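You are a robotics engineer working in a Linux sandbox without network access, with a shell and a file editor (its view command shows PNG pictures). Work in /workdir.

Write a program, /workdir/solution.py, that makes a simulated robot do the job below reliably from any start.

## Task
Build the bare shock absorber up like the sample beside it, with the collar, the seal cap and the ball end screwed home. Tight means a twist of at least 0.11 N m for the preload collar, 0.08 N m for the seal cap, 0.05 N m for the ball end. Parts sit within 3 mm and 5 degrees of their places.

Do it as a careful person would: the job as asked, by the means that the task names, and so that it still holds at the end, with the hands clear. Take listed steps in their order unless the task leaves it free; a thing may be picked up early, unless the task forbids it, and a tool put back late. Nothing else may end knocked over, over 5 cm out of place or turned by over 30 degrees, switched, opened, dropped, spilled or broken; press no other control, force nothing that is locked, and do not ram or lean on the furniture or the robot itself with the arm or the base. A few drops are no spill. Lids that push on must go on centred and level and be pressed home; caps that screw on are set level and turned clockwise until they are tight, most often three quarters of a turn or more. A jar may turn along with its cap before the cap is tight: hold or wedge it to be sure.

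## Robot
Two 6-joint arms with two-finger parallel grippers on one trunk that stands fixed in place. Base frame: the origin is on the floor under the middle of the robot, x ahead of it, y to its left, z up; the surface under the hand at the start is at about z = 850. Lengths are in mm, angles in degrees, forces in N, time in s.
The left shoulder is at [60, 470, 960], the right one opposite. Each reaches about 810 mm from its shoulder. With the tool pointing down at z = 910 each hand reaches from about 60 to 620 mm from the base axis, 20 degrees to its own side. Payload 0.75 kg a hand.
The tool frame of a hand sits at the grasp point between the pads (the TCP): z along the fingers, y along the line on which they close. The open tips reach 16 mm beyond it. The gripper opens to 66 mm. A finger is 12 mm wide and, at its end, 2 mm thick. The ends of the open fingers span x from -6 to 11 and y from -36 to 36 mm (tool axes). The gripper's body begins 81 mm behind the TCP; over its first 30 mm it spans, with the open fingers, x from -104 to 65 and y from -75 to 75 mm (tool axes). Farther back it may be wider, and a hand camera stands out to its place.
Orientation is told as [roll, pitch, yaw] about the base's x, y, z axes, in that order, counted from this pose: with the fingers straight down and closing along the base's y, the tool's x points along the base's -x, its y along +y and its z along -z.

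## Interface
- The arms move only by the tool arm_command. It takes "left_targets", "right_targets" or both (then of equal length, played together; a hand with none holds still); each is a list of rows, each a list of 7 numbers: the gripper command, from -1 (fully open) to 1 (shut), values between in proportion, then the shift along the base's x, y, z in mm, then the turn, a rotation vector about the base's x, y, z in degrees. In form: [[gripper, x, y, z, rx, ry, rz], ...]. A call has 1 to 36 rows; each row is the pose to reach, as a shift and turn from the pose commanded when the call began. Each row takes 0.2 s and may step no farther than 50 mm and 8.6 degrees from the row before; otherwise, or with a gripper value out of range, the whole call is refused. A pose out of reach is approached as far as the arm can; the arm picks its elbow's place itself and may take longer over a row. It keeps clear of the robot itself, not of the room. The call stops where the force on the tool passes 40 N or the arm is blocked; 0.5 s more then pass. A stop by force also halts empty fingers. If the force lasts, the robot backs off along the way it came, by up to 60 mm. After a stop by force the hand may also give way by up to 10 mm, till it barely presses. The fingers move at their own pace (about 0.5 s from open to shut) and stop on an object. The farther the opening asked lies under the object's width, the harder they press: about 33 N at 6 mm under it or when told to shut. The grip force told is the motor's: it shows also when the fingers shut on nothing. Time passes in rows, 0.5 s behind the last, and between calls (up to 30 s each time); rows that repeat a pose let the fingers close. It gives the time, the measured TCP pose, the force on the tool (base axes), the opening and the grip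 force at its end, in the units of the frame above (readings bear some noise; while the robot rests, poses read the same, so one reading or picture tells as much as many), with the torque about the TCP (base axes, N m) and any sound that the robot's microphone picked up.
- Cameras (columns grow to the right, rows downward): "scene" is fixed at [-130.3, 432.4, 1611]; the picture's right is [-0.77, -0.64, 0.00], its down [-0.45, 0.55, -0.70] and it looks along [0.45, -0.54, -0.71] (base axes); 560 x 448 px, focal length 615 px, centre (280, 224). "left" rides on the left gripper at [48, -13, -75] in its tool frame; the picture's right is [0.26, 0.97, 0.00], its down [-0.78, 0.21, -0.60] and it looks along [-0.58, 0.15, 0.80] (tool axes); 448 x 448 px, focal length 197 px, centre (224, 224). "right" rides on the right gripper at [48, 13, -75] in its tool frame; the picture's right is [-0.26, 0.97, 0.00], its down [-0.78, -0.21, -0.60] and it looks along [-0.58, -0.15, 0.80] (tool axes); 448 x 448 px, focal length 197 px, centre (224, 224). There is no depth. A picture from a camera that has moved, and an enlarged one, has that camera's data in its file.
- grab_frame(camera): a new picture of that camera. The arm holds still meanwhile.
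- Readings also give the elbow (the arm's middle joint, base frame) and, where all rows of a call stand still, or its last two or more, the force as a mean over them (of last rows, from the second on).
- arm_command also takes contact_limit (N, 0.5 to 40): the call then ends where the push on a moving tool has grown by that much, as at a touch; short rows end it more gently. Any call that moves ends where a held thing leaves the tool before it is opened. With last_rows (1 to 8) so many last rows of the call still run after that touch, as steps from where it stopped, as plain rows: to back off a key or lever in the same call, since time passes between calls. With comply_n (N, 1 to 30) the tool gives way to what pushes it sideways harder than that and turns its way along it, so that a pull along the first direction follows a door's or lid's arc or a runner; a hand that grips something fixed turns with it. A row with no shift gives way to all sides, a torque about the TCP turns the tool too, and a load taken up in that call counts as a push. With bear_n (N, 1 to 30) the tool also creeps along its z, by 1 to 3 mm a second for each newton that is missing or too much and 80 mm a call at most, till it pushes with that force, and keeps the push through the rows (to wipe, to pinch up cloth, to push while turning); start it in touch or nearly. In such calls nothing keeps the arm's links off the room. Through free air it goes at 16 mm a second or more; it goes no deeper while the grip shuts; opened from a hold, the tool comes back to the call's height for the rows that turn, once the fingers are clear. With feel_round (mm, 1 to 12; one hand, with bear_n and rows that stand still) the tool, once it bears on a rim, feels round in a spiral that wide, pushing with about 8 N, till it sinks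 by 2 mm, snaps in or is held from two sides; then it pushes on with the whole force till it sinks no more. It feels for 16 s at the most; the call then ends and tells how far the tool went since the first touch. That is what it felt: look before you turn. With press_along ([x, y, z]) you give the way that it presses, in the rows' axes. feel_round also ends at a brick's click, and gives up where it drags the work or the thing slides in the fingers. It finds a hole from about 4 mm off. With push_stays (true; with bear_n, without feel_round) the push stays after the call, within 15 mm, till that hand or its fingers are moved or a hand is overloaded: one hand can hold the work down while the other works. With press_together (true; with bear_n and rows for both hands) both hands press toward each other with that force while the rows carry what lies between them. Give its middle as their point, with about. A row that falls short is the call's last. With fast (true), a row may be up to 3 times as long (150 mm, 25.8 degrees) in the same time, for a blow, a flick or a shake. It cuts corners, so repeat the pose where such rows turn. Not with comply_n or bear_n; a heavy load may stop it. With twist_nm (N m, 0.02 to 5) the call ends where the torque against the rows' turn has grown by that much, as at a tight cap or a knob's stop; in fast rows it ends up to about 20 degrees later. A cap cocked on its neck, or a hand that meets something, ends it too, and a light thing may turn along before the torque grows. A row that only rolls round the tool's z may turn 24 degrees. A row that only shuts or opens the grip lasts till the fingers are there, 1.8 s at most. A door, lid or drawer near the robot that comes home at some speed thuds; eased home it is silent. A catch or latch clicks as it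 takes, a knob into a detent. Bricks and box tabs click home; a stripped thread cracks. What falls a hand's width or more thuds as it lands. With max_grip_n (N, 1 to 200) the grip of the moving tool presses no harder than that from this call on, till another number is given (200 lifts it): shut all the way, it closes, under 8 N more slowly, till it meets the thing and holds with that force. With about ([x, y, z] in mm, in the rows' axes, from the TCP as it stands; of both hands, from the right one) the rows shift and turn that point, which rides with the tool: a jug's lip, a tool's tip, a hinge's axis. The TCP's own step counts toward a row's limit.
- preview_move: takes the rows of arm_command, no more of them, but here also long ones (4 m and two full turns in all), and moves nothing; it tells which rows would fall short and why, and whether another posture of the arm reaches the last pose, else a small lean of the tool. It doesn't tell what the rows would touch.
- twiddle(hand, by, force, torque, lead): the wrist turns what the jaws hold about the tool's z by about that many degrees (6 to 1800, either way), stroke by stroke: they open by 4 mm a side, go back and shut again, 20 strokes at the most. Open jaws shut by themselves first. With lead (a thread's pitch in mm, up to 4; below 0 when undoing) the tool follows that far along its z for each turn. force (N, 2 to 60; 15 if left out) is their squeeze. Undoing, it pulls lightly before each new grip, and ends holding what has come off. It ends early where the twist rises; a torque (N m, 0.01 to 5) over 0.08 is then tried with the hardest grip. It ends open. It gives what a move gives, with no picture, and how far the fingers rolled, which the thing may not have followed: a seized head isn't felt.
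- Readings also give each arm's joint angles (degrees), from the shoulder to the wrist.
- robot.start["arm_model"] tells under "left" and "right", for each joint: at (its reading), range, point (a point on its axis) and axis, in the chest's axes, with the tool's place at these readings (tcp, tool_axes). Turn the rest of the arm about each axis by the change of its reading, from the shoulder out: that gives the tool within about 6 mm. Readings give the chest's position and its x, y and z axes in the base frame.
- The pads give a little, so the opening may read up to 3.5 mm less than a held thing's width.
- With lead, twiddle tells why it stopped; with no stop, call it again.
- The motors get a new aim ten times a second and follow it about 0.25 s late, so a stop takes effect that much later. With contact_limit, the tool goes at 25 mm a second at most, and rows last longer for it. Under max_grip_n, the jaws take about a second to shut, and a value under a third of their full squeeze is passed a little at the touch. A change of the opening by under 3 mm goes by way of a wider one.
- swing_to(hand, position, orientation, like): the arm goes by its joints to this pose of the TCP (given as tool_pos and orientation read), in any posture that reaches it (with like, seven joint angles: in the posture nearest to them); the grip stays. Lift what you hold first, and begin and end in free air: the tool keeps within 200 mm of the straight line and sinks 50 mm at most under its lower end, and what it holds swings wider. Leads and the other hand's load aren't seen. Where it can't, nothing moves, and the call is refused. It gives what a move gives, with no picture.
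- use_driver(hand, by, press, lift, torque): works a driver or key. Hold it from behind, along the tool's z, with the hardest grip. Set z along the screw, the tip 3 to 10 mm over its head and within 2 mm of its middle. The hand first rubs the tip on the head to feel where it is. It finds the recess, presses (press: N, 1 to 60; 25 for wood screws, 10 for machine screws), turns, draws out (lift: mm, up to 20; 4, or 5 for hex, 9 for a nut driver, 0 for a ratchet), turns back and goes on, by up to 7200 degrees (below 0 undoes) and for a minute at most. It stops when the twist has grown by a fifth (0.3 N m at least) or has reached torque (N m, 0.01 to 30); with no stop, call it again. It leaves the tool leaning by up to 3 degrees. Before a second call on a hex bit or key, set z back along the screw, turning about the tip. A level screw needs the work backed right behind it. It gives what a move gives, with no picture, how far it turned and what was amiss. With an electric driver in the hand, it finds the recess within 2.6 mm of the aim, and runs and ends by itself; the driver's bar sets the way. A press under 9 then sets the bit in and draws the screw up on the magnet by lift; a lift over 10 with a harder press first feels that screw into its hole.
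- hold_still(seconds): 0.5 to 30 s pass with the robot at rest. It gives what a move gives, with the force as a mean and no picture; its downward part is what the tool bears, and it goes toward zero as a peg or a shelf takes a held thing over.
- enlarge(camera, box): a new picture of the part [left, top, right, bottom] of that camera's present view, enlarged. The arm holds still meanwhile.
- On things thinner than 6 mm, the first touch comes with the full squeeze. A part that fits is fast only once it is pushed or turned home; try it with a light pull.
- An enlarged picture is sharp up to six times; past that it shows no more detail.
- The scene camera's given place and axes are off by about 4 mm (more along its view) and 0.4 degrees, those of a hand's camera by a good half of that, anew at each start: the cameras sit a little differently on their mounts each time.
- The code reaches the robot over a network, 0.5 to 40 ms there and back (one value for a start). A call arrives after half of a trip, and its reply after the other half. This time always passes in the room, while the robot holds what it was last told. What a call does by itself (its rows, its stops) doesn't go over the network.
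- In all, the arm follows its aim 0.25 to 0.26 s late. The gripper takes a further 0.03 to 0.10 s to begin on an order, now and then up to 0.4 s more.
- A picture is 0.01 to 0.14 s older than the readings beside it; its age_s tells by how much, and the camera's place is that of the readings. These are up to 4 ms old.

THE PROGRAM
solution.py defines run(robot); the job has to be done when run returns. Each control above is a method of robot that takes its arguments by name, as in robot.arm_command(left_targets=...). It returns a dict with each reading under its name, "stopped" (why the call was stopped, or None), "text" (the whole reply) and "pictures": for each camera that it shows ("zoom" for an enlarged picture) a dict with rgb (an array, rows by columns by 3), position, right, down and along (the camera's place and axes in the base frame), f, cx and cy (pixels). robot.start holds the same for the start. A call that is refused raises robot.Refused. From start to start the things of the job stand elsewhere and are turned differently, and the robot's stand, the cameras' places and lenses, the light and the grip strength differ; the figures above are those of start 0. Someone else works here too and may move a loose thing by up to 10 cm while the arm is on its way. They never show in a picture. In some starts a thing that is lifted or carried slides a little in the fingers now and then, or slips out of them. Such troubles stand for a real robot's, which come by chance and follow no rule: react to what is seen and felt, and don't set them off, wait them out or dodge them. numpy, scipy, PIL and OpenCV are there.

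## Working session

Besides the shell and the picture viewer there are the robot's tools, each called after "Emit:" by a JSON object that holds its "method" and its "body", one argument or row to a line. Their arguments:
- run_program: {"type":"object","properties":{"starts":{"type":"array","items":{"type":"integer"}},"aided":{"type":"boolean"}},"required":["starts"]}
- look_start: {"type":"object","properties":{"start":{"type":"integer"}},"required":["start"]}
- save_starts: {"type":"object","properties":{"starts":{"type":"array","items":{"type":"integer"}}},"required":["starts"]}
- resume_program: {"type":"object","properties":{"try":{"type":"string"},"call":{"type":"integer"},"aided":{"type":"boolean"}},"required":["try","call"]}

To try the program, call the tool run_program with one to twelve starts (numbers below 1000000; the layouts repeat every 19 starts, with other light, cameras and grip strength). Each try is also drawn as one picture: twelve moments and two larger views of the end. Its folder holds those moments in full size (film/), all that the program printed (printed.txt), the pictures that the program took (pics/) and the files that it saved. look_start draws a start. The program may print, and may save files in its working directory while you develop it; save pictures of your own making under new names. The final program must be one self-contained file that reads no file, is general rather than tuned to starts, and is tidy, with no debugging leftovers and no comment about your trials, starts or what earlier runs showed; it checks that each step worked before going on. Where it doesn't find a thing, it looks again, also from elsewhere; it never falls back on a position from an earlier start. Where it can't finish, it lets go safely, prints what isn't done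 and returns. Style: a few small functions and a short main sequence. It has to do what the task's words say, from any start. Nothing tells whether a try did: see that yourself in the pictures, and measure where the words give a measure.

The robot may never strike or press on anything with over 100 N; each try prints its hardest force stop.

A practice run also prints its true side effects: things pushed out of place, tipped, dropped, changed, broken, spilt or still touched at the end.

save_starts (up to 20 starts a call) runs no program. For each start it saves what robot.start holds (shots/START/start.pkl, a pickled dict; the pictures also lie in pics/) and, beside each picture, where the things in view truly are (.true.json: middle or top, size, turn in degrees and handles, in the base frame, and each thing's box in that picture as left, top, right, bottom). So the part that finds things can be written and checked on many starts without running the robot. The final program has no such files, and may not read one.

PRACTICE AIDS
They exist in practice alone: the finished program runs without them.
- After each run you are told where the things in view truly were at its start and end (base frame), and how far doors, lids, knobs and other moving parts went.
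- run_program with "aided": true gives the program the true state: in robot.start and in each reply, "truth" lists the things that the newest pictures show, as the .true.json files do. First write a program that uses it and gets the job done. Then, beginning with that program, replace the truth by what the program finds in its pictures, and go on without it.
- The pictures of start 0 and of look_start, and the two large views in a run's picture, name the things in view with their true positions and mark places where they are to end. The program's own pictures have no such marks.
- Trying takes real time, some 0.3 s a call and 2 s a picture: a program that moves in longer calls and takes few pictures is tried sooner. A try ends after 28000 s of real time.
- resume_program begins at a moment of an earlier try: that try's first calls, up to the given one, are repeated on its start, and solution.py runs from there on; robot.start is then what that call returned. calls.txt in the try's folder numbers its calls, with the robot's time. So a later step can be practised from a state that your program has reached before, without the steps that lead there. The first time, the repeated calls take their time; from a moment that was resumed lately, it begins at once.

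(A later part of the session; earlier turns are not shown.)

Emit:
{"method": "run_program", "body": {
  "starts": [210,211,212,213,214,215,216,217,218,219,223,226],
  "aided": true
}}

```text
start 210: the program ran to its end; ended at 814 s after 630 calls; force stops 0; side effects: none; picture: runs/022_start210/film.png
truly, at the start (base frame, mm): bump stop middle [261.0, -11.0, 855.0], turned 86.0 degrees; spacer ring middle [408.0, 206.0, 854.0], turned -52.0 degrees; shock spring middle [387.0, 80.0, 882.0], turned -138.0 degrees; spring cup middle [405.0, 414.0, 856.0], turned 103.0 degrees; preload collar middle [446.0, 13.0, 854.0], turned 142.0 degrees; seal cap middle [267.0, 276.0, 856.0], turned -91.0 degrees; ball end middle [311.0, 53.0, 864.0], turned -110.0 degrees; steering wheel middle [516.0, 306.0, 1002.0], turned to 0.0 degrees (shut 0.0, open 35.0); steering trim knob middle [557.0, 318.0, 1043.0], turned to -0.0 degrees (shut -90.0, open 90.0); transmitter power switch middle [557.0, 367.0, 1042.0], slid to 0.0 (shut 0.0, open 8.0); truing lever middle [576.0, 53.0, 1005.0], turned to -0.0 degrees (shut 0.0, open 28.0); yellow-ringed spare front wheel middle [510.0, 200.0, 867.0], turned -90.0 degrees; radio transmitter middle [560.0, 332.0, 966.0], turned -90.0 degrees; truer switch middle [544.0, 104.0, 890.0], slid to 0.0 (shut 0.0, open 12.0); truer arbor middle [583.0, 30.0, 920.0], turned to -0.0 degrees (shut 0.0, open 360.0); sanding block middle [540.0, -165.0, 865.0], turned 0.0 degrees
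truly, at the end (base frame, mm): bump stop middle [325.0, 130.0, 947.0], turned 106.0 degrees; spacer ring middle [325.0, 130.0, 897.0], turned -42.0 degrees; shock spring middle [326.0, 130.0, 933.0], turned -52.0 degrees; spring cup middle [325.0, 130.0, 968.0], turned -48.0 degrees; preload collar middle [325.0, 130.0, 888.0], turned -108.0 degrees; seal cap middle [325.0, 130.0, 936.0], turned -150.0 degrees; ball end middle [325.0, 130.0, 988.0], turned 160.0 degrees; transmitter power switch middle [557.0, 367.0, 1042.0], slid to 0.0 (shut 0.0, open 8.0); steering wheel middle [516.0, 306.0, 1002.0], turned to 0.0 degrees (shut 0.0, open 35.0); steering trim knob middle [557.0, 318.0, 1043.0], turned to -0.0 degrees (shut -90.0, open 90.0); radio transmitter middle [560.0, 332.0, 966.0], turned -90.0 degrees; red charging lead middle [573.0, 535.0, 853.0]; black charging lead middle [576.0, 542.0, 854.0]
truly, parts that move: steering wheel turns from 0 (shut) to 35 (open) degrees: 0 at the start, 0 to 0 on the way, 0 at the end; steering trim knob turns from -90 (shut) to 90 (open) degrees: -0 at the start, -0 to -0 on the way, -0 at the end; transmitter power switch slides from 0 (shut) to 8 (open) mm: 0 at the start, 0 to 0 on the way, 0 at the end; truing lever turns from 0 (shut) to 28 (open) degrees: -0 at the start, -0 to -0 on the way, -0 at the end; truer switch slides from 0 (shut) to 12 (open) mm: 0 at the start, 0 to 0 on the way, 0 at the end; truer arbor turns from 0 (shut) to 360 (open) degrees: -0 at the start, -0 to -0 on the way, -0 at the end; charger stop key slides from 0 (shut) to 2 (open) mm: -0 at the start, -0 to -0 on the way, -0 at the end
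The preload collar is screwed home with 0.29 N m.
The seal cap is screwed home with 0.20 N m.
The ball end is screwed home with 0.13 N m.
The shock absorber is built.

start 211: the program ran to its end; ended at 964 s after 695 calls; force stops 0; side effects: none; picture: runs/022_start211/film.png
truly, at the start (base frame, mm): bump stop middle [258.0, -80.0, 855.0], turned 163.0 degrees; spacer ring middle [257.0, 258.0, 854.0], turned 47.0 degrees; shock spring middle [430.0, 164.0, 882.0], turned -54.0 degrees; spring cup middle [347.0, 25.0, 856.0], turned -132.0 degrees; preload collar middle [346.0, -62.0, 854.0], turned -23.0 degrees; seal cap middle [350.0, 365.0, 856.0], turned 43.0 degrees; ball end middle [227.0, -26.0, 864.0], turned -144.0 degrees; steering wheel middle [516.0, 306.0, 1002.0], turned to 0.0 degrees (shut 0.0, open 35.0); steering trim knob middle [557.0, 318.0, 1043.0], turned to -0.0 degrees (shut -90.0, open 90.0); transmitter power switch middle [557.0, 367.0, 1042.0], slid to 0.0 (shut 0.0, open 8.0); yellow-ringed spare front wheel middle [510.0, 200.0, 867.0], turned -90.0 degrees; radio transmitter middle [560.0, 332.0, 966.0], turned -90.0 degrees; truing lever middle [576.0, 53.0, 1005.0], turned to -0.0 degrees (shut 0.0, open 28.0); sanding block middle [540.0, -165.0, 865.0], turned 0.0 degrees; truer arbor middle [583.0, 30.0, 920.0], turned to -0.0 degrees (shut 0.0, open 360.0); tyre truer middle [600.0, 30.0, 910.0], turned -90.0 degrees
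truly, at the end (base frame, mm): bump stop middle [325.0, 130.0, 947.0], turned 179.0 degrees; spacer ring middle [325.0, 130.0, 897.0], turned -23.0 degrees; shock spring middle [325.0, 129.0, 934.0], turned 75.0 degrees; spring cup middle [347.0, 25.0, 856.0], turned -132.0 degrees; preload collar middle [325.0, 130.0, 889.0], turned -14.0 degrees; seal cap middle [325.0, 130.0, 936.0], turned 179.0 degrees; ball end middle [227.0, -26.0, 864.0], turned -144.0 degrees; transmitter power switch middle [557.0, 367.0, 1042.0], slid to 0.0 (shut 0.0, open 8.0); steering wheel middle [516.0, 306.0, 1002.0], turned to 0.0 degrees (shut 0.0, open 35.0); steering trim knob middle [557.0, 318.0, 1043.0], turned to -0.0 degrees (shut -90.0, open 90.0); radio transmitter middle [560.0, 332.0, 966.0], turned -90.0 degrees
truly, parts that move: steering wheel turns from 0 (shut) to 35 (open) degrees: 0 at the start, 0 to 0 on the way, 0 at the end; steering trim knob turns from -90 (shut) to 90 (open) degrees: -0 at the start, -0 to -0 on the way, -0 at the end; transmitter power switch slides from 0 (shut) to 8 (open) mm: 0 at the start, 0 to 0 on the way, 0 at the end; truing lever turns from 0 (shut) to 28 (open) degrees: -0 at the start, -0 to -0 on the way, -0 at the end; truer arbor turns from 0 (shut) to 360 (open) degrees: -0 at the start, -0 to -0 on the way, -0 at the end; truer switch slides from 0 (shut) to 12 (open) mm: 0 at the start, 0 to 0 on the way, 0 at the end; throttle trigger turns from 0 (shut) to 24 (open) degrees: -0 at the start, -0 to -0 on the way, -0 at the end
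The preload collar is screwed home with 0.23 N m.
Trying again: the seal cap does not show under the hand.
Trying again: the seal cap does not show between the fingers.
Trying again: the seal cap does not show between the fingers.
The seal cap is screwed home with 0.21 N m.
Trying again: the spring cup is no longer where it was.
Trying again: the spring cup is no longer where it was.
Trying again: the spring cup is no longer where it was.
Trying again: the spring cup is no longer where it was.
Trying again: the spring cup is no longer where it was.
Trying again: the spring cup is no longer where it was.
Trying again: the spring cup is no longer where it was.
Trying again: the spring cup is no longer where it was.
Trying again: the spring cup is no longer where it was.
Trying again: the spring cup is no longer where it was.
Trying again: the spring cup is no longer where it was.
Trying again: the spring cup is no longer where it was.
Stopped: the spring cup could not be put on. Not done: spring cup, ball end.

start 212: the program ran to its end; ended at 881 s after 672 calls; force stops 0; side effects: none; picture: runs/022_start212/film.png
truly, at the start (base frame, mm): bump stop middle [292.0, -98.0, 855.0], turned 8.0 degrees; spacer ring middle [373.0, 448.0, 854.0], turned -94.0 degrees; shock spring middle [250.0, 54.0, 882.0], turned 121.0 degrees; spring cup middle [299.0, 343.0, 856.0], turned -17.0 degrees; preload collar middle [400.0, 158.0, 854.0], turned -31.0 degrees; seal cap middle [381.0, 309.0, 856.0], turned 131.0 degrees; ball end middle [409.0, -56.0, 864.0], turned -71.0 degrees; truing lever middle [576.0, 53.0, 1005.0], turned to -0.0 degrees (shut 0.0, open 28.0); steering wheel middle [516.0, 306.0, 1002.0], turned to 0.0 degrees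 (shut 0.0, open 35.0); steering trim knob middle [557.0, 318.0, 1043.0], turned to -0.0 degrees (shut -90.0, open 90.0); truer arbor middle [583.0, 30.0, 920.0], turned to -0.0 degrees (shut 0.0, open 360.0); sanding block middle [540.0, -165.0, 865.0], turned 0.0 degrees; yellow-ringed spare front wheel middle [510.0, 200.0, 867.0], turned -90.0 degrees; truer switch middle [544.0, 104.0, 890.0], slid to 0.0 (shut 0.0, open 12.0); transmitter power switch middle [557.0, 367.0, 1042.0], slid to 0.0 (shut 0.0, open 8.0); radio transmitter middle [560.0, 332.0, 966.0], turned -90.0 degrees
truly, at the end (base frame, mm): bump stop middle [325.0, 130.0, 947.0], turned 44.0 degrees; spacer ring middle [325.0, 130.0, 897.0], turned -55.0 degrees; shock spring middle [326.0, 130.0, 933.0], turned 162.0 degrees; spring cup middle [325.0, 130.0, 968.0], turned -13.0 degrees; preload collar middle [325.0, 130.0, 888.0], turned 98.0 degrees; seal cap middle [325.0, 130.0, 936.0], turned -148.0 degrees; ball end middle [325.0, 130.0, 988.0], turned -49.0 degrees; transmitter power switch middle [557.0, 367.0, 1042.0], slid to 0.0 (shut 0.0, open 8.0); steering wheel middle [516.0, 306.0, 1002.0], turned to 0.0 degrees (shut 0.0, open 35.0); steering trim knob middle [557.0, 318.0, 1043.0], turned to -0.0 degrees (shut -90.0, open 90.0); radio transmitter middle [560.0, 332.0, 966.0], turned -90.0 degrees; red charging lead middle [573.0, 535.0, 853.0]; black charging lead middle [576.0, 542.0, 854.0]; pack C connector middle [506.0, 739.0, 879.0], turned to -0.0 degrees (shut 0.0, open 40.0)
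truly, parts that move: truing lever turns from 0 (shut) to 28 (open) degrees: -0 at the start, -0 to -0 on the way, -0 at the end; steering wheel turns from 0 (shut) to 35 (open) degrees: 0 at the start, 0 to 0 on the way, 0 at the end; steering trim knob turns from -90 (shut) to 90 (open) degrees: -0 at the start, -0 to -0 on the way, -0 at the end; truer arbor turns from 0 (shut) to 360 (open) degrees: -0 at the start, -0 to -0 on the way, -0 at the end; truer switch slides from 0 (shut) to 12 (open) mm: 0 at the start, 0 to 0 on the way, 0 at the end; transmitter power switch slides from 0 (shut) to 8 (open) mm: 0 at the start, 0 to 0 on the way, 0 at the end; pack C connector turns from 0 (shut) to 40 (open) degrees: -0 at the start, -0 to -0 on the way, -0 at the end; throttle trigger turns from 0 (shut) to 24 (open) degrees: -0 at the start, -0 to -0 on the way, -0 at the end
The preload collar is screwed home with 0.26 N m.
The seal cap is screwed home with 0.24 N m.
Trying again: the spring cup does not show under the hand.
The ball end is screwed home with 0.14 N m.
The shock absorber is built.

start 213: the program ran to its end; ended at 854 s after 659 calls; force stops 0; side effects: none; picture: runs/022_start213/film.png
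truly, at the start (base frame, mm): bump stop middle [404.0, 86.0, 855.0], turned -111.0 degrees; spacer ring middle [320.0, 29.0, 854.0], turned -171.0 degrees; shock spring middle [308.0, -33.0, 882.0], turned 98.0 degrees; spring cup middle [409.0, 239.0, 856.0], turned 109.0 degrees; preload collar middle [454.0, 24.0, 854.0], turned 99.0 degrees; seal cap middle [453.0, 115.0, 856.0], turned -36.0 degrees; ball end middle [345.0, -75.0, 864.0], turned -67.0 degrees; steering wheel middle [516.0, 306.0, 1002.0], turned to 0.0 degrees (shut 0.0, open 35.0); steering trim knob middle [557.0, 318.0, 1043.0], turned to -0.0 degrees (shut -90.0, open 90.0); truing lever middle [576.0, 53.0, 1005.0], turned to -0.0 degrees (shut 0.0, open 28.0); transmitter power switch middle [557.0, 367.0, 1042.0], slid to 0.0 (shut 0.0, open 8.0); yellow-ringed spare front wheel middle [510.0, 200.0, 867.0], turned -90.0 degrees; radio transmitter middle [560.0, 332.0, 966.0], turned -90.0 degrees; truer switch middle [544.0, 104.0, 890.0], slid to 0.0 (shut 0.0, open 12.0); truer arbor middle [583.0, 30.0, 920.0], turned to -0.0 degrees (shut 0.0, open 360.0); sanding block middle [540.0, -165.0, 865.0], turned 0.0 degrees
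truly, at the end (base frame, mm): bump stop middle [325.0, 130.0, 947.0], turned -93.0 degrees; spacer ring middle [325.0, 130.0, 897.0], turned -142.0 degrees; shock spring middle [326.0, 130.0, 933.0], turned 108.0 degrees; spring cup middle [325.0, 130.0, 968.0], turned -146.0 degrees; preload collar middle [325.0, 130.0, 888.0], turned -131.0 degrees; seal cap middle [325.0, 130.0, 936.0], turned 63.0 degrees; ball end middle [325.0, 130.0, 988.0], turned 168.0 degrees; transmitter power switch middle [557.0, 367.0, 1042.0], slid to 0.0 (shut 0.0, open 8.0); steering wheel middle [516.0, 306.0, 1002.0], turned to 0.0 degrees (shut 0.0, open 35.0); steering trim knob middle [557.0, 318.0, 1043.0], turned to -0.0 degrees (shut -90.0, open 90.0); radio transmitter middle [560.0, 332.0, 966.0], turned -90.0 degrees; charging lead plug middle [515.0, 627.0, 853.0], turned 0.0 degrees; red charging lead middle [573.0, 535.0, 853.0]; black charging lead middle [576.0, 542.0, 854.0]
truly, parts that move: steering wheel turns from 0 (shut) to 35 (open) degrees: 0 at the start, 0 to 0 on the way, 0 at the end; steering trim knob turns from -90 (shut) to 90 (open) degrees: -0 at the start, -0 to -0 on the way, -0 at the end; truing lever turns from 0 (shut) to 28 (open) degrees: -0 at the start, -0 to -0 on the way, -0 at the end; transmitter power switch slides from 0 (shut) to 8 (open) mm: 0 at the start, 0 to 0 on the way, 0 at the end; truer switch slides from 0 (shut) to 12 (open) mm: 0 at the start, 0 to 0 on the way, 0 at the end; truer arbor turns from 0 (shut) to 360 (open) degrees: -0 at the start, -0 to -0 on the way, -0 at the end
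The preload collar is screwed home with 0.31 N m.
Trying again: the seal cap does not show between the fingers.
Trying again: the seal cap does not show between the fingers.
Trying again: the seal cap does not show between the fingers.
The seal cap is screwed home with 0.17 N m.
The ball end is screwed home with 0.12 N m.
The shock absorber is built.

start 214: the program ran to its end; ended at 1201 s after 822 calls; force stops 0; side effects: none; picture: runs/022_start214/film.png
truly, at the start (base frame, mm): bump stop middle [370.0, 137.0, 855.0], turned 58.0 degrees; spacer ring middle [515.0, 176.0, 854.0], turned -62.0 degrees; shock spring middle [461.0, -78.0, 882.0], turned -45.0 degrees; spring cup middle [358.0, 342.0, 856.0], turned 78.0 degrees; preload collar middle [553.0, 18.0, 854.0], turned 127.0 degrees; seal cap middle [505.0, 222.0, 856.0], turned -178.0 degrees; ball end middle [349.0, 15.0, 864.0], turned -39.0 degrees; steering wheel middle [616.0, 206.0, 1002.0], turned to 0.0 degrees (shut 0.0, open 35.0); steering trim knob middle [657.0, 218.0, 1043.0], turned to -0.0 degrees (shut -90.0, open 90.0); transmitter power switch middle [657.0, 267.0, 1042.0], slid to 0.0 (shut 0.0, open 8.0); radio transmitter middle [660.0, 232.0, 966.0], turned -90.0 degrees; yellow-ringed spare front wheel middle [610.0, 100.0, 867.0], turned -90.0 degrees; truing lever middle [675.0, -47.0, 1005.0], turned to -0.0 degrees (shut 0.0, open 28.0); truer switch middle [644.0, 4.0, 890.0], slid to 0.0 (shut 0.0, open 12.0)
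truly, at the end (base frame, mm): bump stop middle [425.0, 30.0, 947.0], turned -36.0 degrees; spacer ring middle [425.0, 30.0, 897.0], turned -23.0 degrees; shock spring middle [424.0, 29.0, 933.0], turned -17.0 degrees; spring cup middle [425.0, 30.0, 968.0], turned 140.0 degrees; preload collar middle [425.0, 30.0, 888.0], turned 154.0 degrees; seal cap middle [425.0, 30.0, 936.0], turned -147.0 degrees; ball end middle [425.0, 30.0, 988.0], turned -134.0 degrees; transmitter power switch middle [657.0, 267.0, 1042.0], slid to 0.0 (shut 0.0, open 8.0)
truly, parts that move: steering wheel turns from 0 (shut) to 35 (open) degrees: 0 at the start, 0 to 0 on the way, 0 at the end; steering trim knob turns from -90 (shut) to 90 (open) degrees: -0 at the start, -0 to -0 on the way, -0 at the end; transmitter power switch slides from 0 (shut) to 8 (open) mm: 0 at the start, 0 to 0 on the way, 0 at the end; truing lever turns from 0 (shut) to 28 (open) degrees: -0 at the start, -0 to -0 on the way, -0 at the end; truer switch slides from 0 (shut) to 12 (open) mm: 0 at the start, 0 to 0 on the way, 0 at the end; truer arbor turns from 0 (shut) to 360 (open) degrees: -0 at the start, -0 to -0 on the way, -0 at the end; pack C connector turns from 0 (shut) to 40 (open) degrees: -0 at the start, -0 to -0 on the way, -0 at the end; throttle trigger turns from 0 (shut) to 24 (open) degrees: -0 at the start, -0 to -0 on the way, -0 at the end
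The preload collar is screwed home with 0.24 N m.
The seal cap is screwed home with 0.22 N m.
Trying again: the ball end does not go down.
The ball end is screwed home with 0.13 N m.
The shock absorber is built.

start 215: the program ran to its end; ended at 1004 s after 745 calls; force stops 0; side effects: none; picture: runs/022_start215/film.png
truly, at the start (base frame, mm): bump stop middle [436.0, 125.0, 855.0], turned -42.0 degrees; spacer ring middle [373.0, 342.0, 854.0], turned 124.0 degrees; shock spring middle [423.0, -44.0, 882.0], turned 5.0 degrees; spring cup middle [429.0, 381.0, 856.0], turned 45.0 degrees; preload collar middle [314.0, 42.0, 854.0], turned 111.0 degrees; seal cap middle [446.0, 70.0, 856.0], turned 50.0 degrees; ball end middle [250.0, 98.0, 864.0], turned -26.0 degrees; steering wheel middle [516.0, 306.0, 1002.0], turned to 0.0 degrees (shut 0.0, open 35.0); steering trim knob middle [557.0, 318.0, 1043.0], turned to -0.0 degrees (shut -90.0, open 90.0); transmitter power switch middle [557.0, 367.0, 1042.0], slid to 0.0 (shut 0.0, open 8.0); yellow-ringed spare front wheel middle [510.0, 200.0, 867.0], turned -90.0 degrees; radio transmitter middle [560.0, 332.0, 966.0], turned -90.0 degrees; truing lever middle [576.0, 53.0, 1005.0], turned to -0.0 degrees (shut 0.0, open 28.0); sanding block middle [540.0, -165.0, 865.0], turned 0.0 degrees; truer arbor middle [583.0, 30.0, 920.0], turned to -0.0 degrees (shut 0.0, open 360.0); tyre truer middle [600.0, 30.0, 910.0], turned -90.0 degrees
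truly, at the end (base frame, mm): bump stop middle [325.0, 130.0, 947.0], turned 40.0 degrees; spacer ring middle [325.0, 130.0, 897.0], turned 23.0 degrees; shock spring middle [325.0, 131.0, 933.0], turned 170.0 degrees; spring cup middle [325.0, 130.0, 968.0], turned -171.0 degrees; preload collar middle [325.0, 130.0, 888.0], turned 134.0 degrees; seal cap middle [325.0, 130.0, 936.0], turned -179.0 degrees; ball end middle [325.0, 130.0, 988.0], turned -68.0 degrees; transmitter power switch middle [557.0, 367.0, 1042.0], slid to 0.0 (shut 0.0, open 8.0); steering wheel middle [516.0, 306.0, 1002.0], turned to 0.0 degrees (shut 0.0, open 35.0); steering trim knob middle [557.0, 318.0, 1043.0], turned to -0.0 degrees (shut -90.0, open 90.0); radio transmitter middle [560.0, 332.0, 966.0], turned -90.0 degrees; red charging lead middle [573.0, 535.0, 853.0]
truly, parts that move: steering wheel turns from 0 (shut) to 35 (open) degrees: 0 at the start, 0 to 0 on the way, 0 at the end; steering trim knob turns from -90 (shut) to 90 (open) degrees: -0 at the start, -0 to -0 on the way, -0 at the end; transmitter power switch slides from 0 (shut) to 8 (open) mm: 0 at the start, 0 to 0 on the way, 0 at the end; truing lever turns from 0 (shut) to 28 (open) degrees: -0 at the start, -0 to -0 on the way, -0 at the end; truer arbor turns from 0 (shut) to 360 (open) degrees: -0 at the start, -0 to -0 on the way, -0 at the end; truer switch slides from 0 (shut) to 12 (open) mm: 0 at the start, 0 to 0 on the way, 0 at the end; throttle trigger turns from 0 (shut) to 24 (open) degrees: -0 at the start, -0 to -0 on the way, -0 at the end
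The preload collar is screwed home with 0.21 N m.
Trying again: the seal cap does not show between the fingers.
Trying again: the seal cap does not show between the fingers.
Trying again: the seal cap does not show between the fingers.
The seal cap is screwed home with 0.18 N m.
Trying again: the bump stop does not show between the fingers.
Trying again: the bump stop does not show between the fingers.
Trying again: the bump stop does not show between the fingers.
The ball end is screwed home with 0.12 N m.
The shock absorber is built.

start 216: the program ran to its end; ended at 933 s after 623 calls; force stops 0; side effects: none; picture: runs/022_start216/film.png
truly, at the start (base frame, mm): bump stop middle [468.0, -220.0, 855.0], turned -133.0 degrees; spacer ring middle [360.0, 100.0, 854.0], turned -63.0 degrees; shock spring middle [431.0, -125.0, 882.0], turned -87.0 degrees; spring cup middle [398.0, 155.0, 856.0], turned 29.0 degrees; preload collar middle [477.0, -111.0, 854.0], turned -180.0 degrees; seal cap middle [447.0, -52.0, 856.0], turned 46.0 degrees; ball end middle [315.0, -40.0, 864.0], turned 161.0 degrees; steering wheel middle [566.0, 56.0, 1002.0], turned to 0.0 degrees (shut 0.0, open 35.0); steering trim knob middle [607.0, 68.0, 1043.0], turned to -0.0 degrees (shut -90.0, open 90.0); transmitter power switch middle [607.0, 117.0, 1042.0], slid to 0.0 (shut 0.0, open 8.0); truing lever middle [626.0, -197.0, 1005.0], turned to -0.0 degrees (shut 0.0, open 28.0); radio transmitter middle [610.0, 82.0, 966.0], turned -90.0 degrees; yellow-ringed spare front wheel middle [560.0, -50.0, 867.0], turned -90.0 degrees; truer arbor middle [633.0, -220.0, 920.0], turned to -0.0 degrees (shut 0.0, open 360.0); truer switch middle [594.0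, -146.0, 890.0], slid to 0.0 (shut 0.0, open 12.0); sanding block middle [590.0, -415.0, 865.0], turned 0.0 degrees
truly, at the end (base frame, mm): bump stop middle [375.0, -120.0, 947.0], turned 97.0 degrees; spacer ring middle [375.0, -120.0, 897.0], turned -63.0 degrees; shock spring middle [376.0, -119.0, 933.0], turned 165.0 degrees; spring cup middle [375.0, -120.0, 968.0], turned -78.0 degrees; preload collar middle [375.0, -120.0, 889.0], turned 61.0 degrees; seal cap middle [375.0, -120.0, 936.0], turned -101.0 degrees; ball end middle [309.0, -261.0, 855.0], turned -148.0 degrees; pack C connector middle [556.0, 489.0, 879.0], turned to -0.0 degrees (shut 0.0, open 40.0); battery pack middle [556.0, 503.0, 869.0], turned -90.0 degrees; charging lead plug middle [565.0, 377.0, 853.0], turned 0.0 degrees; sanding block middle [590.0, -415.0, 865.0], turned 0.0 degrees
truly, parts that move: steering wheel turns from 0 (shut) to 35 (open) degrees: 0 at the start, 0 to 0 on the way, 0 at the end; steering trim knob turns from -90 (shut) to 90 (open) degrees: -0 at the start, -0 to -0 on the way, -0 at the end; transmitter power switch slides from 0 (shut) to 8 (open) mm: 0 at the start, 0 to 0 on the way, 0 at the end; truing lever turns from 0 (shut) to 28 (open) degrees: -0 at the start, -0 to -0 on the way, -0 at the end; truer arbor turns from 0 (shut) to 360 (open) degrees: -0 at the start, -0 to -0 on the way, -0 at the end; truer switch slides from 0 (shut) to 12 (open) mm: 0 at the start, 0 to 0 on the way, 0 at the end; pack C connector turns from 0 (shut) to 40 (open) degrees: -0 at the start, -0 to -0 on the way, -0 at the end; throttle trigger turns from 0 (shut) to 24 (open) degrees: -0 at the start, -0 to -0 on the way, -0 at the end
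The preload collar is screwed home with 0.33 N m.
The seal cap is screwed home with 0.16 N m.
Trying again: the ball end does not show between the fingers.
Trying again: the ball end does not show between the fingers.
Trying again: the ball end does not show between the fingers.
Trying again: the right arm was stopped: stopped in row 1 (right hand): the held thing left the tool; the commanded pose is now the measured one.
Stopped: the ball end could not be put on. Not done: ball end.

start 217: the program ran to its end; ended at 914 s after 641 calls; force stops 0; side effects: none; picture: runs/022_start217/film.png
truly, at the start (base frame, mm): bump stop middle [233.0, 177.0, 855.0], turned 70.0 degrees; spacer ring middle [403.0, 104.0, 854.0], turned -141.0 degrees; shock spring middle [446.0, -188.0, 882.0], turned 165.0 degrees; spring cup middle [346.0, 236.0, 856.0], turned 5.0 degrees; preload collar middle [244.0, 79.0, 854.0], turned -172.0 degrees; seal cap middle [334.0, 335.0, 856.0], turned -9.0 degrees; ball end middle [300.0, 176.0, 864.0], turned -102.0 degrees; steering wheel middle [516.0, 206.0, 1002.0], turned to 0.0 degrees (shut 0.0, open 35.0); transmitter power switch middle [557.0, 267.0, 1042.0], slid to 0.0 (shut 0.0, open 8.0); steering trim knob middle [557.0, 218.0, 1043.0], turned to -0.0 degrees (shut -90.0, open 90.0); throttle trigger middle [560.0, 259.0, 951.0], turned to -0.0 degrees (shut 0.0, open 24.0); radio transmitter middle [560.0, 232.0, 966.0], turned -90.0 degrees; truing lever middle [575.0, -47.0, 1005.0], turned to -0.0 degrees (shut 0.0, open 28.0); yellow-ringed spare front wheel middle [510.0, 100.0, 867.0], turned -90.0 degrees; truer switch middle [544.0, 4.0, 890.0], slid to 0.0 (shut 0.0, open 12.0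); truer arbor middle [583.0, -70.0, 920.0], turned to -0.0 degrees (shut 0.0, open 360.0)
truly, at the end (base frame, mm): bump stop middle [325.0, 30.0, 947.0], turned 86.0 degrees; spacer ring middle [325.0, 30.0, 897.0], turned -132.0 degrees; shock spring middle [325.0, 30.0, 933.0], turned 172.0 degrees; spring cup middle [325.0, 30.0, 968.0], turned -8.0 degrees; preload collar middle [325.0, 30.0, 888.0], turned -121.0 degrees; seal cap middle [325.0, 30.0, 936.0], turned -54.0 degrees; ball end middle [325.0, 30.0, 988.0], turned -81.0 degrees; transmitter power switch middle [557.0, 267.0, 1042.0], slid to 0.0 (shut 0.0, open 8.0); steering wheel middle [516.0, 206.0, 1002.0], turned to 0.0 degrees (shut 0.0, open 35.0); steering trim knob middle [557.0, 218.0, 1043.0], turned to -0.0 degrees (shut -90.0, open 90.0); throttle trigger middle [560.0, 259.0, 951.0], turned to -0.0 degrees (shut 0.0, open 24.0); battery pack middle [507.0, 653.0, 869.0], turned -90.0 degrees; radio transmitter middle [560.0, 232.0, 966.0], turned -90.0 degrees; red charging lead middle [573.0, 435.0, 853.0]; black charging lead middle [576.0, 442.0, 854.0]; sanding block middle [540.0, -265.0, 865.0], turned 0.0 degrees
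truly, parts that move: steering wheel turns from 0 (shut) to 35 (open) degrees: 0 at the start, 0 to 0 on the way, 0 at the end; transmitter power switch slides from 0 (shut) to 8 (open) mm: 0 at the start, 0 to 0 on the way, 0 at the end; steering trim knob turns from -90 (shut) to 90 (open) degrees: -0 at the start, -0 to -0 on the way, -0 at the end; throttle trigger turns from 0 (shut) to 24 (open) degrees: -0 at the start, -0 to -0 on the way, -0 at the end; truing lever turns from 0 (shut) to 28 (open) degrees: -0 at the start, -0 to -0 on the way, -0 at the end; truer switch slides from 0 (shut) to 12 (open) mm: 0 at the start, 0 to 0 on the way, 0 at the end; truer arbor turns from 0 (shut) to 360 (open) degrees: -0 at the start, -0 to -0 on the way, -0 at the end
The preload collar is screwed home with 0.26 N m.
The seal cap is screwed home with 0.20 N m.
The ball end is screwed home with 0.13 N m.
The shock absorber is built.

start 218: the program ran to its end; ended at 822 s after 645 calls; force stops 0; side effects: none; picture: runs/022_start218/film.png
truly, at the start (base frame, mm): bump stop middle [397.0, 284.0, 855.0], turned -76.0 degrees; spacer ring middle [484.0, 315.0, 854.0], turned 92.0 degrees; shock spring middle [283.0, 75.0, 882.0], turned 12.0 degrees; spring cup middle [349.0, 255.0, 856.0], turned 106.0 degrees; preload collar middle [475.0, 200.0, 854.0], turned -85.0 degrees; seal cap middle [438.0, 96.0, 856.0], turned -163.0 degrees; ball end middle [296.0, 145.0, 864.0], turned 4.0 degrees; steering wheel middle [566.0, 256.0, 1002.0], turned to 0.0 degrees (shut 0.0, open 35.0); steering trim knob middle [607.0, 268.0, 1043.0], turned to -0.0 degrees (shut -90.0, open 90.0); radio transmitter middle [610.0, 282.0, 966.0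], turned -90.0 degrees; yellow-ringed spare front wheel middle [560.0, 150.0, 867.0], turned -90.0 degrees
truly, at the end (base frame, mm): bump stop middle [375.0, 80.0, 947.0], turned -153.0 degrees; spacer ring middle [375.0, 80.0, 897.0], turned -140.0 degrees; shock spring middle [376.0, 80.0, 933.0], turned 12.0 degrees; spring cup middle [375.0, 80.0, 968.0], turned 92.0 degrees; preload collar middle [375.0, 80.0, 888.0], turned -4.0 degrees; seal cap middle [375.0, 80.0, 936.0], turned -82.0 degrees; ball end middle [375.0, 80.0, 988.0], turned -34.0 degrees; steering wheel middle [566.0, 256.0, 1002.0], turned to 0.0 degrees (shut 0.0, open 35.0); steering trim knob middle [607.0, 268.0, 1043.0], turned to -0.0 degrees (shut -90.0, open 90.0); radio transmitter middle [610.0, 282.0, 966.0], turned -90.0 degrees
truly, parts that move: steering wheel turns from 0 (shut) to 35 (open) degrees: 0 at the start, 0 to 0 on the way, 0 at the end; steering trim knob turns from -90 (shut) to 90 (open) degrees: -0 at the start, -0 to -0 on the way, -0 at the end; truing lever turns from 0 (shut) to 28 (open) degrees: -0 at the start, -0 to -0 on the way, -0 at the end; truer switch slides from 0 (shut) to 12 (open) mm: 0 at the start, 0 to 0 on the way, 0 at the end; truer arbor turns from 0 (shut) to 360 (open) degrees: -0 at the start, -0 to -0 on the way, -0 at the end; throttle trigger turns from 0 (shut) to 24 (open) degrees: -0 at the start, -0 to -0 on the way, -0 at the end
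The preload collar is screwed home with 0.23 N m.
The seal cap is screwed home with 0.24 N m.
The ball end is screwed home with 0.11 N m.
The shock absorber is built.

start 219: the program ran to its end; ended at 908 s after 654 calls; force stops 24, the hardest at 47 N; side effects: none; picture: runs/022_start219/film.png
truly, at the start (base frame, mm): bump stop middle [326.0, -75.0, 855.0], turned -93.0 degrees; spacer ring middle [436.0, 383.0, 854.0], turned -2.0 degrees; shock spring middle [411.0, -2.0, 882.0], turned -162.0 degrees; spring cup middle [458.0, 227.0, 856.0], turned 121.0 degrees; preload collar middle [503.0, 46.0, 854.0], turned 107.0 degrees; seal cap middle [374.0, 366.0, 856.0], turned -108.0 degrees; ball end middle [296.0, 121.0, 864.0], turned 66.0 degrees; steering wheel middle [566.0, 256.0, 1002.0], turned to 0.0 degrees (shut 0.0, open 35.0); steering trim knob middle [607.0, 268.0, 1043.0], turned to -0.0 degrees (shut -90.0, open 90.0); truing lever middle [626.0, 3.0, 1005.0], turned to -0.0 degrees (shut 0.0, open 28.0); yellow-ringed spare front wheel middle [560.0, 150.0, 867.0], turned -90.0 degrees; transmitter power switch middle [607.0, 317.0, 1042.0], slid to 0.0 (shut 0.0, open 8.0); truer switch middle [594.0, 54.0, 890.0], slid to 0.0 (shut 0.0, open 12.0); radio transmitter middle [610.0, 282.0, 966.0], turned -90.0 degrees; sanding block middle [590.0, -215.0, 865.0], turned 0.0 degrees; truer arbor middle [633.0, -20.0, 920.0], turned to -0.0 degrees (shut 0.0, open 360.0)
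truly, at the end (base frame, mm): bump stop middle [326.0, -75.0, 855.0], turned -93.0 degrees; spacer ring middle [436.0, 386.0, 854.0], turned 4.0 degrees; shock spring middle [411.0, -2.0, 882.0], turned -162.0 degrees; spring cup middle [458.0, 227.0, 856.0], turned 121.0 degrees; preload collar middle [375.0, 80.0, 889.0], turned -152.0 degrees; seal cap middle [374.0, 366.0, 856.0], turned -108.0 degrees; ball end middle [296.0, 121.0, 864.0], turned 66.0 degrees; transmitter power switch middle [607.0, 317.0, 1042.0], slid to 0.0 (shut 0.0, open 8.0); steering wheel middle [566.0, 256.0, 1002.0], turned to 0.0 degrees (shut 0.0, open 35.0); steering trim knob middle [607.0, 268.0, 1043.0], turned to -0.0 degrees (shut -90.0, open 90.0); radio transmitter middle [610.0, 282.0, 966.0], turned -90.0 degrees; pack C connector middle [556.0, 689.0, 879.0], turned to -0.0 degrees (shut 0.0, open 40.0); battery pack middle [556.0, 703.0, 869.0], turned -90.0 degrees
truly, parts that move: steering wheel turns from 0 (shut) to 35 (open) degrees: 0 at the start, 0 to 0 on the way, 0 at the end; steering trim knob turns from -90 (shut) to 90 (open) degrees: -0 at the start, -0 to -0 on the way, -0 at the end; truing lever turns from 0 (shut) to 28 (open) degrees: -0 at the start, -0 to -0 on the way, -0 at the end; transmitter power switch slides from 0 (shut) to 8 (open) mm: 0 at the start, 0 to 0 on the way, 0 at the end; truer switch slides from 0 (shut) to 12 (open) mm: 0 at the start, 0 to 0 on the way, 0 at the end; truer arbor turns from 0 (shut) to 360 (open) degrees: -0 at the start, -0 to -0 on the way, -0 at the end; pack C connector turns from 0 (shut) to 40 (open) degrees: -0 at the start, -0 to -0 on the way, -0 at the end; throttle trigger turns from 0 (shut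) to 24 (open) degrees: -0 at the start, -0 to -0 on the way, -0 at the end
: stopped in row 2 (left hand): the force on the tool passed its limit at 43 N (the readings are from after the stop); the commanded pose is now the measured one.
Trying again: the left arm was stopped: stopped in row 2 (left hand): the force on the tool passed its limit at 42 N (the readings are from after the stop); the commanded pose is now the measured one.
Trying again: the left arm was stopped: stopped in row 2 (left hand): the force on the tool passed its limit at 45 N (the readings are from after the stop); the commanded pose is now the measured one.
Trying again: the left arm was stopped: stopped in row 2 (left hand): the force on the tool passed its limit at 45 N (the readings are from after the stop); the commanded pose is now the measured one.
Trying again: the left arm was stopped: stopped in row 2 (left hand): the force on the tool passed its limit at 45 N (the readings are from after the stop); the commanded pose is now the measured one.
Trying again: the left arm was stopped: stopped in row 2 (left hand): the force on the tool passed its limit at 43 N (the readings are from after the stop); the commanded pose is now the measured one.
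Trying again: the left arm was stopped: stopped in row 2 (left hand): the force on the tool passed its limit at 44 N (the readings are from after the stop); the commanded pose is now the measured one.
Trying again: the left arm was stopped: stopped in row 2 (left hand): the force on the tool passed its limit at 44 N (the readings are from after the stop); the commanded pose is now the measured one.
Trying again: the left arm was stopped: stopped in row 2 (left hand): the force on the tool passed its limit at 42 N (the readings are from after the stop); the commanded pose is now the measured one.
Trying again: the left arm was stopped: stopped in row 2 (left hand): the force on the tool passed its limit at 43 N (the readings are from after the stop); the commanded pose is now the measured one.
Trying again: the left arm was stopped: stopped in row 2 (left hand): the force on the tool passed its limit at 45 N (the readings are from after the stop); the commanded pose is now the measured one.
Trying again: the left arm was stopped: stopped in row 2 (left hand): the force on the tool passed its limit at 43 N (the readings are from after the stop); the commanded pose is now the measured one.
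Stopped: the spacer ring could not be put on. Not done: spacer ring, seal cap, bump stop, shock spring, spring cup, ball end.

start 223: the program ran to its end; ended at 541 s after 345 calls; force stops 0; side effects: sh seal is still touched; picture: runs/022_start223/film.png
truly, at the start (base frame, mm): bump stop middle [320.0, 44.0, 855.0], turned 24.0 degrees; spacer ring middle [366.0, 216.0, 854.0], turned 7.0 degrees; shock spring middle [347.0, -111.0, 882.0], turned -43.0 degrees; spring cup middle [325.0, 133.0, 856.0], turned -15.0 degrees; preload collar middle [443.0, 49.0, 854.0], turned 83.0 degrees; seal cap middle [498.0, 243.0, 856.0], turned -156.0 degrees; ball end middle [427.0, -82.0, 864.0], turned -175.0 degrees; steering wheel middle [566.0, 156.0, 1002.0], turned to 0.0 degrees (shut 0.0, open 35.0); steering trim knob middle [607.0, 168.0, 1043.0], turned to -0.0 degrees (shut -90.0, open 90.0); truing lever middle [625.0, -97.0, 1005.0], turned to -0.0 degrees (shut 0.0, open 28.0); transmitter power switch middle [607.0, 217.0, 1042.0], slid to 0.0 (shut 0.0, open 8.0); radio transmitter middle [610.0, 182.0, 966.0], turned -90.0 degrees; yellow-ringed spare front wheel middle [560.0, 50.0, 867.0], turned -90.0 degrees; truer arbor middle [633.0, -120.0, 920.0], turned to -0.0 degrees (shut 0.0, open 360.0); truer switch middle [594.0, -46.0, 890.0], slid to 0.0 (shut 0.0, open 12.0); sanding block middle [590.0, -315.0, 865.0], turned 0.0 degrees
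truly, at the end (base frame, mm): bump stop middle [320.0, 44.0, 855.0], turned 24.0 degrees; spacer ring middle [375.0, -20.0, 897.0], turned -47.0 degrees; shock spring middle [347.0, -111.0, 882.0], turned -43.0 degrees; spring cup middle [325.0, 133.0, 856.0], turned -15.0 degrees; preload collar middle [375.0, -20.0, 889.0], turned 177.0 degrees; seal cap middle [273.0, 478.0, 1180.0], turned 61.0 degrees; ball end middle [427.0, -82.0, 864.0], turned -175.0 degrees; pack C connector middle [556.0, 589.0, 879.0], turned to -0.0 degrees (shut 0.0, open 40.0); charging lead plug middle [565.0, 477.0, 853.0], turned 0.0 degrees; battery pack middle [557.0, 603.0, 869.0], turned -90.0 degrees; transmitter power switch middle [607.0, 217.0, 1042.0], slid to 0.0 (shut 0.0, open 8.0); sanding block middle [590.0, -315.0, 865.0], turned 0.0 degrees
truly, parts that move: steering wheel turns from 0 (shut) to 35 (open) degrees: 0 at the start, 0 to 0 on the way, 0 at the end; steering trim knob turns from -90 (shut) to 90 (open) degrees: -0 at the start, -0 to -0 on the way, -0 at the end; truing lever turns from 0 (shut) to 28 (open) degrees: -0 at the start, -0 to -0 on the way, -0 at the end; transmitter power switch slides from 0 (shut) to 8 (open) mm: 0 at the start, 0 to 0 on the way, 0 at the end; truer arbor turns from 0 (shut) to 360 (open) degrees: -0 at the start, -0 to -0 on the way, -0 at the end; truer switch slides from 0 (shut) to 12 (open) mm: 0 at the start, 0 to 0 on the way, 0 at the end; pack C connector turns from 0 (shut) to 40 (open) degrees: -0 at the start, -0 to -0 on the way, -0 at the end; throttle trigger turns from 0 (shut) to 24 (open) degrees: -0 at the start, -0 to -0 on the way, -0 at the end
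The preload collar is screwed home with 0.25 N m.
Trying again: the spacer ring does not show under the hand.
Trying again: the seal cap does not go down.
Stopped: the seal cap could not be put on. Not done: seal cap, bump stop, shock spring, spring cup, ball end.

start 226: the program ran to its end; ended at 1198 s after 843 calls; force stops 0; side effects: none; picture: runs/022_start226/film.png
truly, at the start (base frame, mm): bump stop middle [301.0, -17.0, 855.0], turned 10.0 degrees; spacer ring middle [319.0, 224.0, 854.0], turned 50.0 degrees; shock spring middle [449.0, -94.0, 882.0], turned 95.0 degrees; spring cup middle [306.0, 326.0, 856.0], turned -15.0 degrees; preload collar middle [397.0, -159.0, 854.0], turned -66.0 degrees; seal cap middle [476.0, 92.0, 856.0], turned -174.0 degrees; ball end middle [296.0, -135.0, 864.0], turned -165.0 degrees; pack C connector middle [556.0, 589.0, 879.0], turned to -0.0 degrees (shut 0.0, open 40.0); charging lead plug middle [565.0, 477.0, 853.0], turned 0.0 degrees; battery pack middle [556.0, 603.0, 869.0], turned -90.0 degrees; transmitter power switch middle [607.0, 217.0, 1042.0], slid to 0.0 (shut 0.0, open 8.0); red charging lead middle [623.0, 385.0, 853.0]; black charging lead middle [626.0, 392.0, 854.0]; truing lever middle [626.0, -97.0, 1005.0], turned to -0.0 degrees (shut 0.0, open 28.0); pack D connector middle [656.0, 589.0, 879.0], turned to -0.0 degrees (shut 0.0, open 40.0); sanding block middle [590.0, -315.0, 865.0], turned 0.0 degrees
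truly, at the end (base frame, mm): bump stop middle [375.0, -20.0, 947.0], turned 96.0 degrees; spacer ring middle [375.0, -20.0, 897.0], turned 40.0 degrees; shock spring middle [375.0, -21.0, 933.0], turned -84.0 degrees; spring cup middle [375.0, -20.0, 968.0], turned 164.0 degrees; preload collar middle [375.0, -20.0, 888.0], turned -60.0 degrees; seal cap middle [375.0, -20.0, 936.0], turned -135.0 degrees; ball end middle [375.0, -20.0, 988.0], turned 16.0 degrees; pack C connector middle [556.0, 589.0, 879.0], turned to -0.0 degrees (shut 0.0, open 40.0); charging lead plug middle [565.0, 477.0, 853.0], turned 0.0 degrees; battery pack middle [556.0, 603.0, 869.0], turned -90.0 degrees; transmitter power switch middle [607.0, 217.0, 1042.0], slid to 0.0 (shut 0.0, open 8.0)
truly, parts that move: pack C connector turns from 0 (shut) to 40 (open) degrees: -0 at the start, -0 to -0 on the way, -0 at the end; transmitter power switch slides from 0 (shut) to 8 (open) mm: 0 at the start, 0 to 0 on the way, 0 at the end; truing lever turns from 0 (shut) to 28 (open) degrees: -0 at the start, -0 to -0 on the way, -0 at the end; pack D connector turns from 0 (shut) to 40 (open) degrees: -0 at the start, -0 to -0 on the way, -0 at the end; truer arbor turns from 0 (shut) to 360 (open) degrees: -0 at the start, -0 to -0 on the way, -0 at the end; truer switch slides from 0 (shut) to 12 (open) mm: 0 at the start, 0 to 0 on the way, 0 at the end; steering wheel turns from 0 (shut) to 35 (open) degrees: 0 at the start, 0 to 0 on the way, 0 at the end; steering trim knob turns from -90 (shut) to 90 (open) degrees: -0 at the start, -0 to -0 on the way, -0 at the end
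Trying again: the preload collar does not show under the hand.
The preload collar is screwed home with 0.31 N m.
The seal cap is screwed home with 0.21 N m.
Trying again: the bump stop does not go down.
The ball end is screwed home with 0.13 N m.
The shock absorber is built.
```

```bash
cd /workdir; f=runs/022_start211/log.txt; n=$(grep -n 'TAKE spring cup' $f | head -1 | cut -d: -f1); sed -n "$n,+40p" $f | cut -c1-260; grep -n 'spring cup' $f | head -8 | cut -c1-220
```

```text
 654.1 TAKE spring cup call 490
 654.1 GRASP spring cup left yaw -60 lean -0 direct True
 661.3   open 66 l tips [-10.1  -95.58 204.49] tilt 2.2 F [-6. 10. -5.] w 65.6 g 0.0
 661.3 SCAN left [346.  35. 850.]
 661.3    likely ball end [(0.26, [225.0, -16.0]), (0.47, [225.0, -16.0])]
 661.3  [95] far ball end share 0.81 off [ 0.07  0.25  0.09  0.03 -0.1  -4.33] doubt [ 2.   2.   0.4  0.2  0.2 10. ]
 661.3     like 0.86 colour 0.92 ok [224.84 -15.5  850.09] spin 36 true [227.0, -26.0, 864.0] yaw -144.0 tilt 0 age 0
 661.3    likely spring cup [(0.3, [346.0, 35.0])]
 661.3  [96] far spring cup share 0.84 off [-0.78  0.18  0.12  0.   -0.01 -0.  ] doubt [2.  2.  0.4 0.2 0.2 0.1]
 661.3     like 0.85 colour 0.00 NO [345.17  35.44 850.12] spin -0 true [347.0, 25.0, 856.0] yaw -132.0 tilt 0 age 0
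 661.3 TROUBLE in take : the spring cup is no longer where it was
 661.3 INSPECT spring cup
 666.9   open 66 l tips [-58.2   -3.77 173.55] tilt 0.2 F [ 3. -6.  2.] w 65.6 g 0.1
 666.9  [97] stand share 0.78 off [ 0.04 -0.19  0.1   0.   -0.08 -0.01] doubt [4.  4.  4.  0.8 0.8 0.8]
 666.9  [98] mounted spring cup share 0.22 off [-0.04  0.03 -3.53 -0.01 -0.08 -0.  ] doubt [0.2 0.2 2.  0.5 0.5 0.1]
 666.9     like 0.32 colour 0.00 NO [323.95 139.97 958.47] spin -0 true [347.0, 25.0, 856.0] yaw -132.0 tilt 0 age 0
 666.9 GAP spring cup None true [347.0, 25.0, 856.0] yaw -132.0 tilt 0 age 0
 670.3 SCAN left [334.  80. 850.]
 670.3    likely spring cup [(0.76, [346.0, 40.0])]
 672.9 SCAN left [334. 290. 850.]
 672.9    likely spring cup [(0.95, [356.0, 210.0])]
 678.7 SCAN right [ 333. -120.  850.]
 678.7    likely spring cup [(0.26, [343.0, 33.0]), (0.88, [347.0, -253.0])]
 678.7  [99] far spring cup share 0.79 off [-0.4  -0.39 -0.18 -0.03  0.02  0.  ] doubt [2.  2.  0.4 0.2 0.2 0.1]
 678.7     like 0.87 colour 1.00 ok [342.93  32.53 849.82] spin 0 true [347.0, 25.0, 856.0] yaw -132.0 tilt 0 age 0
 678.7 TAKE spring cup call 507
 678.7 GRASP spring cup left yaw -60 lean -0 direct True
 687.8   open 66 l tips [  -8.4  -101.04  198.  ] tilt 1.5 F [-6. 10. -6.] w 65.6 g 0.0
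 687.8 SCAN left [343.  33. 850.]
 687.8    likely ball end [(0.32, [225.0, -15.0]), (0.54, [225.0, -16.0])]
 687.8  [100] far ball end share 0.77 off [-0.38 -0.32  0.12  0.06 -0.09 -4.86] doubt [ 2.   2.   0.4  0.2  0.2 10. ]
 687.8     like 0.86 colour 0.75 ok [224.84 -15.97 850.12] spin 35 true [227.0, -26.0, 864.0] yaw -144.0 tilt 0 age 0
 687.8 TROUBLE in take : the spring cup is no longer where it was
 687.8 INSPECT spring cup
 693.2   open 66 l tips [-61.13   2.18 166.77] tilt 0.3 F [ 4. -7.  2.] w 65.6 g 0.1
 693.2  [101] stand share 0.79 off [-0.37  0.07  0.   -0.   -0.   -0.02] doubt [4.  4.  4.  0.8 0.8 0.8]
 693.2  [102] mounted spring cup share 0.21 off [-0.07 -0.01 -4.17  0.03 -0.18  0.  ] doubt [0.2 0.2 2.  0.5 0.5 0.1]
 693.2     like 0.31 colour 0.00 NO [323.92 139.93 957.83] spin -0 true [347.0, 25.0, 856.0] yaw -132.0 tilt 0 age 0
 693.2 GAP spring cup None true [347.0, 25.0, 856.0] yaw -132.0 tilt 0 age 0
 696.3 SCAN left [334.  80. 850.]
 696.3    likely spring cup [(0.44, [346.0, 35.0])]
20:  42.1    likely spring cup [(0.45, [346.0, 36.0])]
21:  42.1  [9] far spring cup share 0.83 off [-0.17  1.09  0.13 -0.   -0.01 -0.  ] doubt [2.  2.  0.4 0.2 0.2 0.1]
33:  55.4    likely spring cup [(0.9, [356.0, 208.0])]
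43:  78.9    likely spring cup [(0.33, [342.0, 31.0]), (0.88, [343.0, -255.0])]
44:  78.9  [18] far spring cup share 0.87 off [ 1.2   2.44 -0.09 -0.02  0.01 -0.  ] doubt [2.  2.  0.4 0.2 0.2 0.1]
59:  89.6    likely spring cup [(0.25, [347.0, 35.0])]
60:  89.6  [21] far spring cup share 0.90 off [-0.05  0.51  0.16 -0.   -0.07 -0.  ] doubt [2.  2.  0.4 0.2 0.2 0.1]
203: 266.2    likely spring cup [(1.08, [188.0, 318.0])]
```

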